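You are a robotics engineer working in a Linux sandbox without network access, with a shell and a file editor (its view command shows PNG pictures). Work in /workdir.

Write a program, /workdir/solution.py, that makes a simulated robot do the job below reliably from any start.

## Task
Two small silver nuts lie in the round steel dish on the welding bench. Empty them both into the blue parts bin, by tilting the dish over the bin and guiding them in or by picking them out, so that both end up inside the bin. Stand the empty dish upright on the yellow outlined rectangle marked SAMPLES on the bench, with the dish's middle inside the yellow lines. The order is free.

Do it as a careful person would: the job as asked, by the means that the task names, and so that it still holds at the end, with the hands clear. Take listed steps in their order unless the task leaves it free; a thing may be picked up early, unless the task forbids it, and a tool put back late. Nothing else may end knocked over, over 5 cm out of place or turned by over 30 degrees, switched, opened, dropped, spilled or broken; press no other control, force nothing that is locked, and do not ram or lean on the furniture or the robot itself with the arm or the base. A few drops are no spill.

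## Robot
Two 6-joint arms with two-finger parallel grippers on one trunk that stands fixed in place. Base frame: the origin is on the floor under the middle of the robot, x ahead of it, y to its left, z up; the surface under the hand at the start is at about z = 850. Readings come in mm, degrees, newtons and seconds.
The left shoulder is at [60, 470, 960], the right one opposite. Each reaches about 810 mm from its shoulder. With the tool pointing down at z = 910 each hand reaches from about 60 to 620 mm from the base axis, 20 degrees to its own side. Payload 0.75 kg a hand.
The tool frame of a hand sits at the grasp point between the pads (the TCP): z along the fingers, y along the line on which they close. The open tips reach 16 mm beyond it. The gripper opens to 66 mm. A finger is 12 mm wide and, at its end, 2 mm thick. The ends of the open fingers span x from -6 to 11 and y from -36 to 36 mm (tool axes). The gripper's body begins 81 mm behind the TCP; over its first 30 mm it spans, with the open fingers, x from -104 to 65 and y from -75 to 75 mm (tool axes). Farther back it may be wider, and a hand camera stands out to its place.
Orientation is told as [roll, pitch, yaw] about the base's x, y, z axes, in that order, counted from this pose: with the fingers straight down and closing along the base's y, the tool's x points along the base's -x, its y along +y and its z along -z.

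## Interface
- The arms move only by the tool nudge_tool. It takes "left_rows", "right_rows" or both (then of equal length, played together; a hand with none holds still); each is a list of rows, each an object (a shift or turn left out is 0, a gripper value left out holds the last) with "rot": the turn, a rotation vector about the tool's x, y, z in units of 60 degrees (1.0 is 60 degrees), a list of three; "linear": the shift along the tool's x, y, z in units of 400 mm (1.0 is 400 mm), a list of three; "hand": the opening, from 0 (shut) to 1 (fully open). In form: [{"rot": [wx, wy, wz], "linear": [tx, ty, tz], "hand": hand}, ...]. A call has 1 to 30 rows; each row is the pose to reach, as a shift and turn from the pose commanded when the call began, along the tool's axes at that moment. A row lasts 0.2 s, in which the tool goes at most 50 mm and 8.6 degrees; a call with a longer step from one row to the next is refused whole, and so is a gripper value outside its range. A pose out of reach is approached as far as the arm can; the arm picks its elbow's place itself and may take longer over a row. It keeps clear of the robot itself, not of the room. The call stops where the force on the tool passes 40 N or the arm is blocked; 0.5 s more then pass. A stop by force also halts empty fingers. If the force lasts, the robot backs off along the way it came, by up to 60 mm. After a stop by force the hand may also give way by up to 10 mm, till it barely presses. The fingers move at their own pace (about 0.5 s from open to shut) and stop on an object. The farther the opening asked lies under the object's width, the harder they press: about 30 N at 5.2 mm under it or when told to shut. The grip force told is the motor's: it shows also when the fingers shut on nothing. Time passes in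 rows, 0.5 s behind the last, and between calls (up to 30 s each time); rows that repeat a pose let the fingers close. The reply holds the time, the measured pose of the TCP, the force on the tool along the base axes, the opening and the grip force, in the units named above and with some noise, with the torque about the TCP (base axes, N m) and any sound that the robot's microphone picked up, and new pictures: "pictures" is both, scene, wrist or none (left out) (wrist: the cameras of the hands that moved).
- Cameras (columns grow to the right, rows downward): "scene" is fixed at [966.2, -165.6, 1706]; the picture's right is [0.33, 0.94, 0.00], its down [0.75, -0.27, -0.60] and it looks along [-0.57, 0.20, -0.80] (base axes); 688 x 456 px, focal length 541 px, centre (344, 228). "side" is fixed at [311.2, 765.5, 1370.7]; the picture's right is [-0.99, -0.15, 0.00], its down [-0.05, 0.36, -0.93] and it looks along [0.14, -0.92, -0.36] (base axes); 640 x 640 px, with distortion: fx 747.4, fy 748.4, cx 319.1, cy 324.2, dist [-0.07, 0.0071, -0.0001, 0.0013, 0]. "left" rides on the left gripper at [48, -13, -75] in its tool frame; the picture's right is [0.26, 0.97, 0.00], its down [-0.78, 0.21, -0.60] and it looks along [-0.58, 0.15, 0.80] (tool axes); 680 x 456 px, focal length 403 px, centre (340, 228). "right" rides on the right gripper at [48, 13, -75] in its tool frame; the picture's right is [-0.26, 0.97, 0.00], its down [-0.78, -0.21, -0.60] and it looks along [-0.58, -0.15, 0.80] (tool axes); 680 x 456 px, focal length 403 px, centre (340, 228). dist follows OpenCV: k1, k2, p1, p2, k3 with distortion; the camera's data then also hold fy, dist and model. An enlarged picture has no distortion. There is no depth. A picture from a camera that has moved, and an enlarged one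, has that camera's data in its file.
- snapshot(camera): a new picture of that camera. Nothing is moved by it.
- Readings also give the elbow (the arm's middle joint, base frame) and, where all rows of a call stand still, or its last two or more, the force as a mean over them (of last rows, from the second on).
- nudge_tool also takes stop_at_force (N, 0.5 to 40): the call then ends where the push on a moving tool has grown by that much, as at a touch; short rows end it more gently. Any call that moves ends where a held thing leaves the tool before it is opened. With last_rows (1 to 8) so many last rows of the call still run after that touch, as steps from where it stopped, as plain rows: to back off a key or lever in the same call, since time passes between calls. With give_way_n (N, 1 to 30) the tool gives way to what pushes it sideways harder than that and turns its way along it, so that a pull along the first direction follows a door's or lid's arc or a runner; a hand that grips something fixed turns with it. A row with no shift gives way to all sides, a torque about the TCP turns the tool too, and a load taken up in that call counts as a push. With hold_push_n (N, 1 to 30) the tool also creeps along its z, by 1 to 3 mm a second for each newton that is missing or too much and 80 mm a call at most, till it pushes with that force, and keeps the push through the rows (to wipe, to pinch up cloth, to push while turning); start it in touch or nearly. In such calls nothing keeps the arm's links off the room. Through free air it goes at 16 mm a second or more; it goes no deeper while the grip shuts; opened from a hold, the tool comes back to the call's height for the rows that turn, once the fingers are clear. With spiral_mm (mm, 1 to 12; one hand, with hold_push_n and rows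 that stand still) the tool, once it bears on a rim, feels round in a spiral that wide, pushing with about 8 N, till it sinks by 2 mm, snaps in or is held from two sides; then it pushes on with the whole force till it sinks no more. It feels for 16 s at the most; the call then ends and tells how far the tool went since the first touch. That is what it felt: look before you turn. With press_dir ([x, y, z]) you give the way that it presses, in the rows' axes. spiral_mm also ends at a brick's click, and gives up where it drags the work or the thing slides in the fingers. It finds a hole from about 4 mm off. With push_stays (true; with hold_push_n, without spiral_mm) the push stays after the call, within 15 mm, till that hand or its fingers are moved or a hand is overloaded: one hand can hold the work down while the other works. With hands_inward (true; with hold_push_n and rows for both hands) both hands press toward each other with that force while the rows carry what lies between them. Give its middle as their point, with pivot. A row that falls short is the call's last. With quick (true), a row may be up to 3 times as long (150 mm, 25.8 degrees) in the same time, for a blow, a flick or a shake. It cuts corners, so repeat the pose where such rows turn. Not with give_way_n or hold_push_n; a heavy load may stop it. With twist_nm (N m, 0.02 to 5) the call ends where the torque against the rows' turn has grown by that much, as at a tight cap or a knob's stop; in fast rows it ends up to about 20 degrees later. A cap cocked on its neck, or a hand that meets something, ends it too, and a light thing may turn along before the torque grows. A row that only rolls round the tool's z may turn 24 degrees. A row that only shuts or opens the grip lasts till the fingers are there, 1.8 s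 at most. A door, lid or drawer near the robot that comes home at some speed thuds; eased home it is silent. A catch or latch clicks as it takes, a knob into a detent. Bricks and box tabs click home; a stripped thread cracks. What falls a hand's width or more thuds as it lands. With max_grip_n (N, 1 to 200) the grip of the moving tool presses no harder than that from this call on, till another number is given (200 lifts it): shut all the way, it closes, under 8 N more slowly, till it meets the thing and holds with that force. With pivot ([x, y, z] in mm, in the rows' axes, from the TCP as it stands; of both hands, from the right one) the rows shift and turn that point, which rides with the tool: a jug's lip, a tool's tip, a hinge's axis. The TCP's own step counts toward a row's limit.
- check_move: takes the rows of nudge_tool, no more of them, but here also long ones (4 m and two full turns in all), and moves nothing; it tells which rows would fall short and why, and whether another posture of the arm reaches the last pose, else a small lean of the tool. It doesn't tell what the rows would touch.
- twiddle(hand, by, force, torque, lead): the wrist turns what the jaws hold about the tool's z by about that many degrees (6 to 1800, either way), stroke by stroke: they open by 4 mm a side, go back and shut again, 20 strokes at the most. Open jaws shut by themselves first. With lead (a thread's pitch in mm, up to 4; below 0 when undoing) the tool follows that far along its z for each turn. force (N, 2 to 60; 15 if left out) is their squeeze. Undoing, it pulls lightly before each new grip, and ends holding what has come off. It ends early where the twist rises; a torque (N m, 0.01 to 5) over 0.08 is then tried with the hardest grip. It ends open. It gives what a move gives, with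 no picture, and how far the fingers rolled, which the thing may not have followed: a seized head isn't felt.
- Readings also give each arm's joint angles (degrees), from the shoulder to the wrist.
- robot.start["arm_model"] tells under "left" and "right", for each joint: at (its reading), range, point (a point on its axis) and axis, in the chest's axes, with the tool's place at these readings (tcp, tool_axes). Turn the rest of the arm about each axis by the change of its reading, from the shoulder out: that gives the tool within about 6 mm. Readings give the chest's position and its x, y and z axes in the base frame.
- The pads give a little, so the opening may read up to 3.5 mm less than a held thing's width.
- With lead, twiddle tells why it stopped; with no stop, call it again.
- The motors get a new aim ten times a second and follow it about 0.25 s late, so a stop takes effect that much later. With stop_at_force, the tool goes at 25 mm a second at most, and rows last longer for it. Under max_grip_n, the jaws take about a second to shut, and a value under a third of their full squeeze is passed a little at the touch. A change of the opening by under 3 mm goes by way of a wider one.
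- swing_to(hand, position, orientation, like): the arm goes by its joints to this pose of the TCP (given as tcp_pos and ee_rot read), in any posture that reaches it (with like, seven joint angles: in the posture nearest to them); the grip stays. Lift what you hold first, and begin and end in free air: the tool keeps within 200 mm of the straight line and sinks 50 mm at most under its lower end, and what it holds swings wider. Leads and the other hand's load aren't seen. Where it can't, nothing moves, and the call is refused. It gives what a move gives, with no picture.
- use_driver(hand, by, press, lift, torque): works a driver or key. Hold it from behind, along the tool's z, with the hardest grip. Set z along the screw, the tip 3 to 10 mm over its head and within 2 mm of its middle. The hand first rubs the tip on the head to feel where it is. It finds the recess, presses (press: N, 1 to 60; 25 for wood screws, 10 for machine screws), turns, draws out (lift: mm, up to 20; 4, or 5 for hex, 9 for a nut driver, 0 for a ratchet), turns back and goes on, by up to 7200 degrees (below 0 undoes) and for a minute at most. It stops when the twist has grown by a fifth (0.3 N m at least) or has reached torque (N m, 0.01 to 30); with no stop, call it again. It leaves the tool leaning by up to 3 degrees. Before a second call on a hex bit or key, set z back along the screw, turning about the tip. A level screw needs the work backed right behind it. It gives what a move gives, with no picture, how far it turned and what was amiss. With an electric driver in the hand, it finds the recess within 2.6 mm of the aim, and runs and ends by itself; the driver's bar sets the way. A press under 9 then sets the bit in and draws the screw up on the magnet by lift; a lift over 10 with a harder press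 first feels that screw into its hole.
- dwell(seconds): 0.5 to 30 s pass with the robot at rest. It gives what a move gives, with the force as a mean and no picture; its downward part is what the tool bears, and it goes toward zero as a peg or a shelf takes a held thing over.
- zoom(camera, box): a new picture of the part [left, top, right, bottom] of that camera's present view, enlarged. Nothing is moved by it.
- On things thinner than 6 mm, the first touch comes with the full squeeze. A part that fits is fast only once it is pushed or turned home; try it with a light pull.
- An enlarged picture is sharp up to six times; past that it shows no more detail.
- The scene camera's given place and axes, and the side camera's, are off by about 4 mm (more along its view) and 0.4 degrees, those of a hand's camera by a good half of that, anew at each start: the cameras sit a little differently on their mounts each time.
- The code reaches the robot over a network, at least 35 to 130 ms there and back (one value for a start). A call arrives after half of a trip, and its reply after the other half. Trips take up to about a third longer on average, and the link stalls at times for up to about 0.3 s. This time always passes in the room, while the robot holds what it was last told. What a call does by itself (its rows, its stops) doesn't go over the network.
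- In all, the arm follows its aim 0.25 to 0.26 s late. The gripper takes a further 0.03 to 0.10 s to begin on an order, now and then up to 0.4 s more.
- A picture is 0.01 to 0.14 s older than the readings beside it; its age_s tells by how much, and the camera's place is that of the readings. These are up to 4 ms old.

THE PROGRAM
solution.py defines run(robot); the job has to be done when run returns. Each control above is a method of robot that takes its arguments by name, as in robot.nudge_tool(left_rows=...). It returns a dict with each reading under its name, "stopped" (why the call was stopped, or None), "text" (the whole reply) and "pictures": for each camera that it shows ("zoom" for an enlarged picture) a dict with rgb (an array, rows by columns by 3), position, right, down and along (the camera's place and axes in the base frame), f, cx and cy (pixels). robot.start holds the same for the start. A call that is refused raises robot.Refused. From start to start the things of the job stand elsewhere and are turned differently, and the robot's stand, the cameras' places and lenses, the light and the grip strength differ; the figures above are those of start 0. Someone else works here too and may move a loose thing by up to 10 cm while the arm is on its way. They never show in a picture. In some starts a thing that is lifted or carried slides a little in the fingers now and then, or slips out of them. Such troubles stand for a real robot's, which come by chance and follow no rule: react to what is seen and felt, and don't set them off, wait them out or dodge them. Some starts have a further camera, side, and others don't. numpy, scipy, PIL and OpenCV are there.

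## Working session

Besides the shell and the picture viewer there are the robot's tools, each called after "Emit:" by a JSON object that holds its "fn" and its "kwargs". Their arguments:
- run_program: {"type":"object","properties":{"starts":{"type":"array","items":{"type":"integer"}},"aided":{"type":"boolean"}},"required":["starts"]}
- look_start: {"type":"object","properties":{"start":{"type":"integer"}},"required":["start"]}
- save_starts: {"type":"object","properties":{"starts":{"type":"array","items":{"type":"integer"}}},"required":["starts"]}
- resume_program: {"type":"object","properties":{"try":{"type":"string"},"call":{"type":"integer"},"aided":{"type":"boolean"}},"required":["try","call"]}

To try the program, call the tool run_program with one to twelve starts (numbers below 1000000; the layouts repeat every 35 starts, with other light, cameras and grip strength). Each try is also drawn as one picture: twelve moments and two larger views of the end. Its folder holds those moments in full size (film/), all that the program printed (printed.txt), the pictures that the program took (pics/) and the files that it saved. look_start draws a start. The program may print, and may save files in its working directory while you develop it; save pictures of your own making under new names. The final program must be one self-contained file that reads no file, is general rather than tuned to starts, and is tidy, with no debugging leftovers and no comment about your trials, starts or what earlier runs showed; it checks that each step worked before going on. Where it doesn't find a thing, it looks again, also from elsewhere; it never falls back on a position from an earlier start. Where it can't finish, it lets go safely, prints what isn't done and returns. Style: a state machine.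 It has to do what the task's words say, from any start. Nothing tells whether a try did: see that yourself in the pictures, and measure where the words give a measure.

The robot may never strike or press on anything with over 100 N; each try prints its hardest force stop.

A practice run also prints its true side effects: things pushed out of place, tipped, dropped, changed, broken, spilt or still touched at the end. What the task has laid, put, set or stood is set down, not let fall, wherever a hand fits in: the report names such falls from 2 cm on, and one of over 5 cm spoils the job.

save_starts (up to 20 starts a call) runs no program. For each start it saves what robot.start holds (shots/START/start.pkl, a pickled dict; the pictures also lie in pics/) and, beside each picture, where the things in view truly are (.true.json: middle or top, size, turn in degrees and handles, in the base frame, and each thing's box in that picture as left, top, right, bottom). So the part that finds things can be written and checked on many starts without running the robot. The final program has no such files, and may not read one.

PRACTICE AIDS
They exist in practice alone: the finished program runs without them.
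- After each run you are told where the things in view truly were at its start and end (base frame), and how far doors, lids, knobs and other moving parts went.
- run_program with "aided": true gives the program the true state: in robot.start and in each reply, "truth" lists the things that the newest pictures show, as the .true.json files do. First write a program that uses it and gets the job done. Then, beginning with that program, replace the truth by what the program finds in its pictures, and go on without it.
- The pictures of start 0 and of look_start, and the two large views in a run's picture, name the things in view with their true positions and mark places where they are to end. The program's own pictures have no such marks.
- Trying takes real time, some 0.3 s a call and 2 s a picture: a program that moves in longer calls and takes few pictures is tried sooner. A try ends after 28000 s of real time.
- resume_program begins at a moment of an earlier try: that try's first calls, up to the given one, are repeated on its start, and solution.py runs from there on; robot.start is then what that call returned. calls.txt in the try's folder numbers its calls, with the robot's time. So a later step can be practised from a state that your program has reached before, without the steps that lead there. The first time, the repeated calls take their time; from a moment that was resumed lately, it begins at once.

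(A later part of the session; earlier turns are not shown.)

View /workdir/runs/020_start72/film.png

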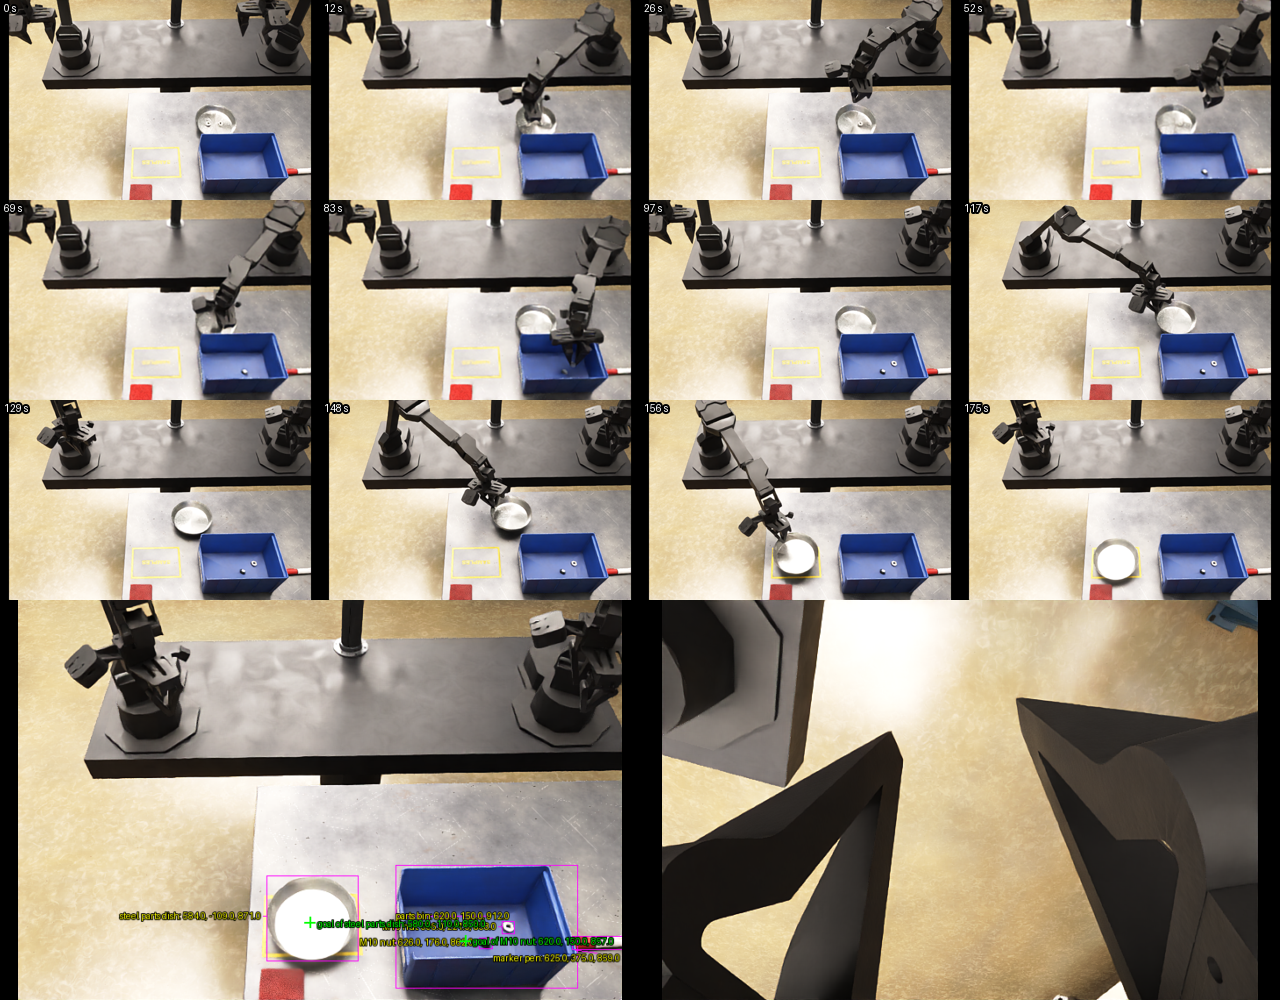

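```bash
cd /workdir; ls runs/020_start70 runs/020_start70/film | head -30; cat runs/020_start70/calls.txt | cut -c1-110 | tail -45
```

```text
runs/020_start70:
calls.txt
film
film.png
pics
printed.txt
solution.py

runs/020_start70/film:
00_0s.png
01_12s.png
02_24s.png
03_37s.png
04_56s.png
05_73s.png
06_88s.png
07_106s.png
08_114s.png
09_131s.png
10_139s.png
11_156s.png
68 98.9 s nudge_tool
69 98.9 s snapshot
70 105.6 s nudge_tool
71 105.7 s snapshot
72 106.7 s snapshot
73 107.6 s snapshot
74 108.5 s snapshot
75 112.2 s nudge_tool
76 112.3 s snapshot
77 112.4 s snapshot
78 114.2 s snapshot
79 115.5 s nudge_tool
80 115.5 s snapshot
81 115.6 s snapshot
82 118.7 s nudge_tool
83 120.3 s nudge_tool
84 120.3 s snapshot
85 122.9 s nudge_tool
86 124.5 s nudge_tool
87 125.8 s nudge_tool
88 127.2 s nudge_tool
89 129.1 s nudge_tool
90 130.5 s nudge_tool
91 130.5 s snapshot
92 132.6 s nudge_tool
93 132.7 s snapshot
94 134.8 s nudge_tool
95 134.8 s snapshot
96 137.1 s nudge_tool
97 137.1 s snapshot
98 139.4 s nudge_tool
99 139.5 s snapshot
100 141.0 s nudge_tool
101 142.1 s nudge_tool
102 143.3 s nudge_tool
103 144.4 s nudge_tool
104 145.6 s nudge_tool
105 146.7 s nudge_tool
106 147.9 s nudge_tool
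107 149.0 s nudge_tool
108 150.4 s nudge_tool
109 151.9 s nudge_tool
110 153.7 s nudge_tool
111 156.2 s nudge_tool
112 156.3 s snapshot
```

Emit:
{"fn": "run_program", "kwargs": {"starts": [101,106,107,111,213,318,427,1033,2049,5003,77777,912346]}}

```text
start 101: the program ran to its end; ended at 162 s after 102 calls; force stops 0; side effects: none; picture: runs/021_start101/film.png
truly, at the start (base frame, mm): M10 nut middle [390.0, 80.0, 868.0], turned -90.0 degrees; parts bin middle [570.0, 100.0, 912.0], turned 0.0 degrees; M10 nut middle [390.0, 35.0, 868.0], turned -90.0 degrees; steel parts dish middle [390.0, 60.0, 871.0], turned -90.0 degrees; yellow marked square top [530.0, -160.0, 850.0], turned -90.0 degrees
truly, at the end (base frame, mm): M10 nut middle [562.0, 156.0, 858.0], turned 172.0 degrees; parts bin middle [570.0, 100.0, 912.0], turned 0.0 degrees; M10 nut middle [565.0, 136.0, 858.0], turned -137.0 degrees; steel parts dish middle [537.0, -169.0, 871.0], turned -113.0 degrees; yellow marked square top [530.0, -160.0, 850.0], turned -90.0 degrees; marker pen middle [575.0, 325.0, 859.0], turned -88.0 degrees
Done: both nuts are in the bin and the dish stands on the yellow rectangle.

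start 106: the program ran to its end; ended at 166 s after 104 calls; force stops 0; side effects: none; picture: runs/021_start106/film.png
truly, at the start (base frame, mm): M10 nut middle [390.0, 30.0, 868.0], turned -90.0 degrees; parts bin middle [570.0, 50.0, 912.0], turned 0.0 degrees; M10 nut middle [390.0, -15.0, 868.0], turned -90.0 degrees; steel parts dish middle [390.0, 10.0, 871.0], turned -90.0 degrees; yellow marked square top [530.0, -210.0, 850.0], turned -90.0 degrees
truly, at the end (base frame, mm): M10 nut middle [631.0, 92.0, 858.0], turned -90.0 degrees; parts bin middle [570.0, 50.0, 912.0], turned 0.0 degrees; M10 nut middle [583.0, 105.0, 862.0], turned 71.0 degrees; steel parts dish middle [526.0, -207.0, 871.0], turned -110.0 degrees; yellow marked square top [530.0, -210.0, 850.0], turned -90.0 degrees; marker pen middle [575.0, 275.0, 859.0], turned -88.0 degrees; scouring pad middle [660.0, -260.0, 856.0], turned -2.0 degrees
truly, parts that move: line clamp switch turns from -45 (shut) to 45 (open) degrees: -45 at the start, -45 to -45 on the way, -45 at the end
Done: both nuts are in the bin and the dish stands on the yellow rectangle.

start 107: the program ran to its end; ended at 159 s after 104 calls; force stops 0; side effects: none; picture: runs/021_start107/film.png
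truly, at the start (base frame, mm): M10 nut middle [440.0, 130.0, 868.0], turned -90.0 degrees; parts bin middle [620.0, 150.0, 912.0], turned 0.0 degrees; M10 nut middle [440.0, 85.0, 868.0], turned -90.0 degrees; steel parts dish middle [440.0, 110.0, 871.0], turned -90.0 degrees; yellow marked square top [580.0, -110.0, 850.0], turned -90.0 degrees
truly, at the end (base frame, mm): M10 nut middle [666.0, 186.0, 858.0], turned -80.0 degrees; parts bin middle [620.0, 150.0, 912.0], turned 0.0 degrees; M10 nut middle [627.0, 187.0, 862.0], turned 114.0 degrees; steel parts dish middle [585.0, -108.0, 871.0], turned -108.0 degrees; yellow marked square top [580.0, -110.0, 850.0], turned -90.0 degrees; marker pen middle [625.0, 375.0, 859.0], turned -88.0 degrees
Done: both nuts are in the bin and the dish stands on the yellow rectangle.

start 111: the program ran to its end; ended at 158 s after 105 calls; force stops 0; side effects: none; picture: runs/021_start111/film.png
truly, at the start (base frame, mm): M10 nut middle [440.0, 130.0, 868.0], turned -90.0 degrees; parts bin middle [620.0, 150.0, 912.0], turned 0.0 degrees; M10 nut middle [440.0, 85.0, 868.0], turned -90.0 degrees; steel parts dish middle [440.0, 110.0, 871.0], turned -90.0 degrees; yellow marked square top [580.0, -110.0, 850.0], turned -90.0 degrees
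truly, at the end (base frame, mm): M10 nut middle [673.0, 141.0, 862.0], turned 87.0 degrees; parts bin middle [620.0, 150.0, 912.0], turned 0.0 degrees; M10 nut middle [619.0, 192.0, 858.0], turned 180.0 degrees; steel parts dish middle [580.0, -101.0, 871.0], turned -109.0 degrees; yellow marked square top [580.0, -110.0, 850.0], turned -90.0 degrees; marker pen middle [625.0, 375.0, 859.0], turned -88.0 degrees
Done: both nuts are in the bin and the dish stands on the yellow rectangle.

start 213: the program ran to its end; ended at 154 s after 104 calls; force stops 0; side effects: none; picture: runs/021_start213/film.png
truly, at the start (base frame, mm): M10 nut middle [440.0, 80.0, 868.0], turned -90.0 degrees; parts bin middle [620.0, 100.0, 912.0], turned 0.0 degrees; M10 nut middle [440.0, 35.0, 868.0], turned -90.0 degrees; steel parts dish middle [440.0, 60.0, 871.0], turned -90.0 degrees; yellow marked square top [580.0, -160.0, 850.0], turned -90.0 degrees
truly, at the end (base frame, mm): M10 nut middle [647.0, 142.0, 858.0], turned 92.0 degrees; parts bin middle [620.0, 100.0, 912.0], turned 0.0 degrees; M10 nut middle [679.0, 137.0, 858.0], turned 150.0 degrees; steel parts dish middle [586.0, -158.0, 871.0], turned -115.0 degrees; yellow marked square top [580.0, -160.0, 850.0], turned -90.0 degrees; marker pen middle [625.0, 325.0, 859.0], turned -88.0 degrees
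truly, parts that move: line clamp switch turns from -45 (shut) to 45 (open) degrees: -45 at the start, -45 to -45 on the way, -45 at the end
Done: both nuts are in the bin and the dish stands on the yellow rectangle.

start 318: the program ran to its end; ended at 146 s after 99 calls; force stops 0; side effects: none; picture: runs/021_start318/film.png
truly, at the start (base frame, mm): M10 nut middle [440.0, 80.0, 868.0], turned -90.0 degrees; parts bin middle [620.0, 100.0, 912.0], turned 0.0 degrees; M10 nut middle [440.0, 35.0, 868.0], turned -90.0 degrees; steel parts dish middle [440.0, 60.0, 871.0], turned -90.0 degrees; yellow marked square top [580.0, -160.0, 850.0], turned -90.0 degrees
truly, at the end (base frame, mm): M10 nut middle [651.0, 160.0, 858.0], turned -72.0 degrees; parts bin middle [620.0, 100.0, 912.0], turned 0.0 degrees; M10 nut middle [681.0, 146.0, 862.0], turned 90.0 degrees; steel parts dish middle [595.0, -160.0, 871.0], turned -117.0 degrees; yellow marked square top [580.0, -160.0, 850.0], turned -90.0 degrees; marker pen middle [625.0, 325.0, 859.0], turned -88.0 degrees
Done: both nuts are in the bin and the dish stands on the yellow rectangle.

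start 427: the program ran to its end; ended at 164 s after 109 calls; force stops 0; side effects: none; picture: runs/021_start427/film.png
truly, at the start (base frame, mm): M10 nut middle [440.0, 80.0, 868.0], turned -90.0 degrees; parts bin middle [620.0, 100.0, 912.0], turned 0.0 degrees; M10 nut middle [440.0, 35.0, 868.0], turned -90.0 degrees; steel parts dish middle [440.0, 60.0, 871.0], turned -90.0 degrees; yellow marked square top [580.0, -160.0, 850.0], turned -90.0 degrees
truly, at the end (base frame, mm): M10 nut middle [676.0, 132.0, 858.0], turned -116.0 degrees; parts bin middle [620.0, 100.0, 912.0], turned 0.0 degrees; M10 nut middle [674.0, 166.0, 858.0], turned 174.0 degrees; steel parts dish middle [580.0, -158.0, 871.0], turned -112.0 degrees; yellow marked square top [580.0, -160.0, 850.0], turned -90.0 degrees; marker pen middle [625.0, 325.0, 859.0], turned -88.0 degrees
Done: both nuts are in the bin and the dish stands on the yellow rectangle.

start 1033: the program ran to its end; ended at 160 s after 105 calls; force stops 0; side effects: none; picture: runs/021_start1033/film.png
truly, at the start (base frame, mm): M10 nut middle [390.0, 130.0, 868.0], turned -90.0 degrees; parts bin middle [570.0, 150.0, 912.0], turned 0.0 degrees; M10 nut middle [390.0, 85.0, 868.0], turned -90.0 degrees; steel parts dish middle [390.0, 110.0, 871.0], turned -90.0 degrees; yellow marked square top [530.0, -110.0, 850.0], turned -90.0 degrees
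truly, at the end (base frame, mm): M10 nut middle [551.0, 193.0, 858.0], turned 180.0 degrees; parts bin middle [570.0, 150.0, 912.0], turned 0.0 degrees; M10 nut middle [551.0, 157.0, 858.0], turned -59.0 degrees; steel parts dish middle [536.0, -110.0, 871.0], turned -118.0 degrees; yellow marked square top [530.0, -110.0, 850.0], turned -90.0 degrees; marker pen middle [575.0, 375.0, 859.0], turned -88.0 degrees
Done: both nuts are in the bin and the dish stands on the yellow rectangle.

start 2049: the program ran to its end; ended at 161 s after 107 calls; force stops 0; side effects: none; picture: runs/021_start2049/film.png
truly, at the start (base frame, mm): M10 nut middle [390.0, 80.0, 868.0], turned -90.0 degrees; parts bin middle [570.0, 100.0, 912.0], turned 0.0 degrees; M10 nut middle [390.0, 35.0, 868.0], turned -90.0 degrees; steel parts dish middle [390.0, 60.0, 871.0], turned -90.0 degrees; yellow marked square top [530.0, -160.0, 850.0], turned -90.0 degrees; marker pen middle [575.0, 325.0, 859.0], turned -88.0 degrees
truly, at the end (base frame, mm): M10 nut middle [576.0, 163.0, 862.0], turned -105.0 degrees; parts bin middle [570.0, 100.0, 912.0], turned 0.0 degrees; M10 nut middle [558.0, 143.0, 858.0], turned 179.0 degrees; steel parts dish middle [525.0, -156.0, 871.0], turned -108.0 degrees; yellow marked square top [530.0, -160.0, 850.0], turned -90.0 degrees; marker pen middle [575.0, 325.0, 859.0], turned -88.0 degrees
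truly, parts that move: brush start button slides from 0 (shut) to 4 (open) mm: -0 at the start, -0 to -0 on the way, -0 at the end
Done: both nuts are in the bin and the dish stands on the yellow rectangle.

start 5003: the program ran to its end; ended at 155 s after 104 calls; force stops 0; side effects: none; picture: runs/021_start5003/film.png
truly, at the start (base frame, mm): M10 nut middle [390.0, 80.0, 868.0], turned -90.0 degrees; parts bin middle [570.0, 100.0, 912.0], turned 0.0 degrees; M10 nut middle [390.0, 35.0, 868.0], turned -90.0 degrees; steel parts dish middle [390.0, 60.0, 871.0], turned -90.0 degrees; yellow marked square top [530.0, -160.0, 850.0], turned -90.0 degrees; marker pen middle [575.0, 325.0, 859.0], turned -88.0 degrees
truly, at the end (base frame, mm): M10 nut middle [543.0, 135.0, 858.0], turned -133.0 degrees; parts bin middle [570.0, 100.0, 912.0], turned 0.0 degrees; M10 nut middle [574.0, 134.0, 862.0], turned 176.0 degrees; steel parts dish middle [537.0, -159.0, 871.0], turned -116.0 degrees; yellow marked square top [530.0, -160.0, 850.0], turned -90.0 degrees; marker pen middle [575.0, 325.0, 859.0], turned -88.0 degrees
Done: both nuts are in the bin and the dish stands on the yellow rectangle.

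start 77777: the program ran to its end; ended at 155 s after 103 calls; force stops 0; side effects: none; picture: runs/021_start77777/film.png
truly, at the start (base frame, mm): M10 nut middle [440.0, 80.0, 868.0], turned -90.0 degrees; parts bin middle [620.0, 100.0, 912.0], turned 0.0 degrees; M10 nut middle [440.0, 35.0, 868.0], turned -90.0 degrees; steel parts dish middle [440.0, 60.0, 871.0], turned -90.0 degrees; yellow marked square top [580.0, -160.0, 850.0], turned -90.0 degrees
truly, at the end (base frame, mm): M10 nut middle [634.0, 143.0, 858.0], turned -117.0 degrees; parts bin middle [620.0, 100.0, 912.0], turned 0.0 degrees; M10 nut middle [679.0, 152.0, 858.0], turned -94.0 degrees; steel parts dish middle [580.0, -155.0, 871.0], turned -112.0 degrees; yellow marked square top [580.0, -160.0, 850.0], turned -90.0 degrees; marker pen middle [625.0, 325.0, 859.0], turned -88.0 degrees
truly, parts that move: brush start button slides from 0 (shut) to 4 (open) mm: -0 at the start, -0 to -0 on the way, -0 at the end
Done: both nuts are in the bin and the dish stands on the yellow rectangle.

start 912346: the program ran to its end; ended at 165 s after 104 calls; force stops 0; side effects: none; picture: runs/021_start912346/film.png
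truly, at the start (base frame, mm): M10 nut middle [390.0, 30.0, 868.0], turned -90.0 degrees; parts bin middle [570.0, 50.0, 912.0], turned 0.0 degrees; M10 nut middle [390.0, -15.0, 868.0], turned -90.0 degrees; steel parts dish middle [390.0, 10.0, 871.0], turned -90.0 degrees; yellow marked square top [530.0, -210.0, 850.0], turned -90.0 degrees
truly, at the end (base frame, mm): M10 nut middle [618.0, 97.0, 858.0], turned 53.0 degrees; parts bin middle [570.0, 50.0, 912.0], turned 0.0 degrees; M10 nut middle [630.0, 103.0, 862.0], turned -68.0 degrees; steel parts dish middle [522.0, -207.0, 871.0], turned -110.0 degrees; yellow marked square top [530.0, -210.0, 850.0], turned -90.0 degrees; marker pen middle [575.0, 275.0, 859.0], turned -88.0 degrees; scouring pad middle [660.0, -260.0, 856.0], turned -2.0 degrees
Done: both nuts are in the bin and the dish stands on the yellow rectangle.
```

```bash
cd /workdir; cmp solution.py runs/021_start101/solution.py && echo same; python3 - <<'EOF'
import ast,re
s=open('solution.py').read(); t=ast.parse(s)
names=[n.name for n in ast.walk(t) if isinstance(n,(ast.FunctionDef,ast.ClassDef))]
names+=[x.id for n in t.body if isinstance(n,ast.Assign) for g in n.targets for x in ast.walk(g) if isinstance(x,ast.Name)]
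names+=[a.asname or a.name for n in t.body if isinstance(n,(ast.Import,ast.ImportFrom)) for a in n.names]
print('used once:',[n for n in set(names) if len(re.findall(r'\b'+n+r'\b',s,re.I))<2])
EOF
grep -nE 'print\(' solution.py | cut -c1-130; grep -niE '#.*(trial|try|tries|run |start [0-9]|debug)' solution.py
```

```text
same
used once: []
945:                print(f"{state.name} was interrupted: {reason}")
1102:        print("The bin, the dish or the yellow rectangle can't be found.")
1228:            print("No hand can take hold of the dish.")
1299:            print(f"The hand could not be cleared: {reason}")
1302:            print(f"Not done: {missing} of the nuts can't be seen in the bin.")
1304:            print("Not done: the dish doesn't stand on the yellow rectangle.")
1306:            print("Done: both nuts are in the bin and the dish stands on the yellow rectangle.")
32:# ---------------------------------------------------------------- geometry and pictures
```

View /workdir/runs/021_start912346/film.png

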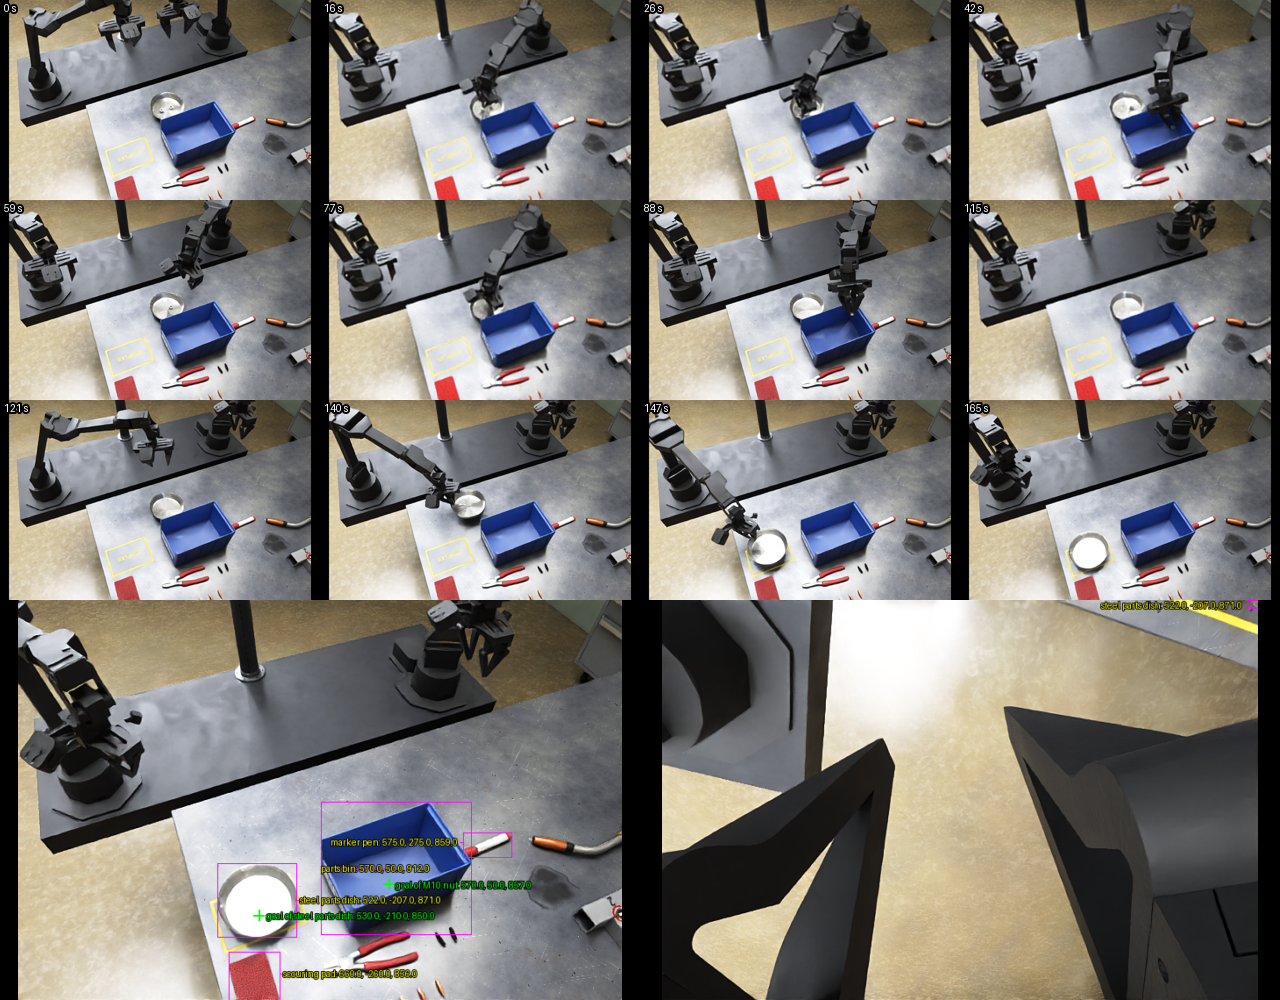

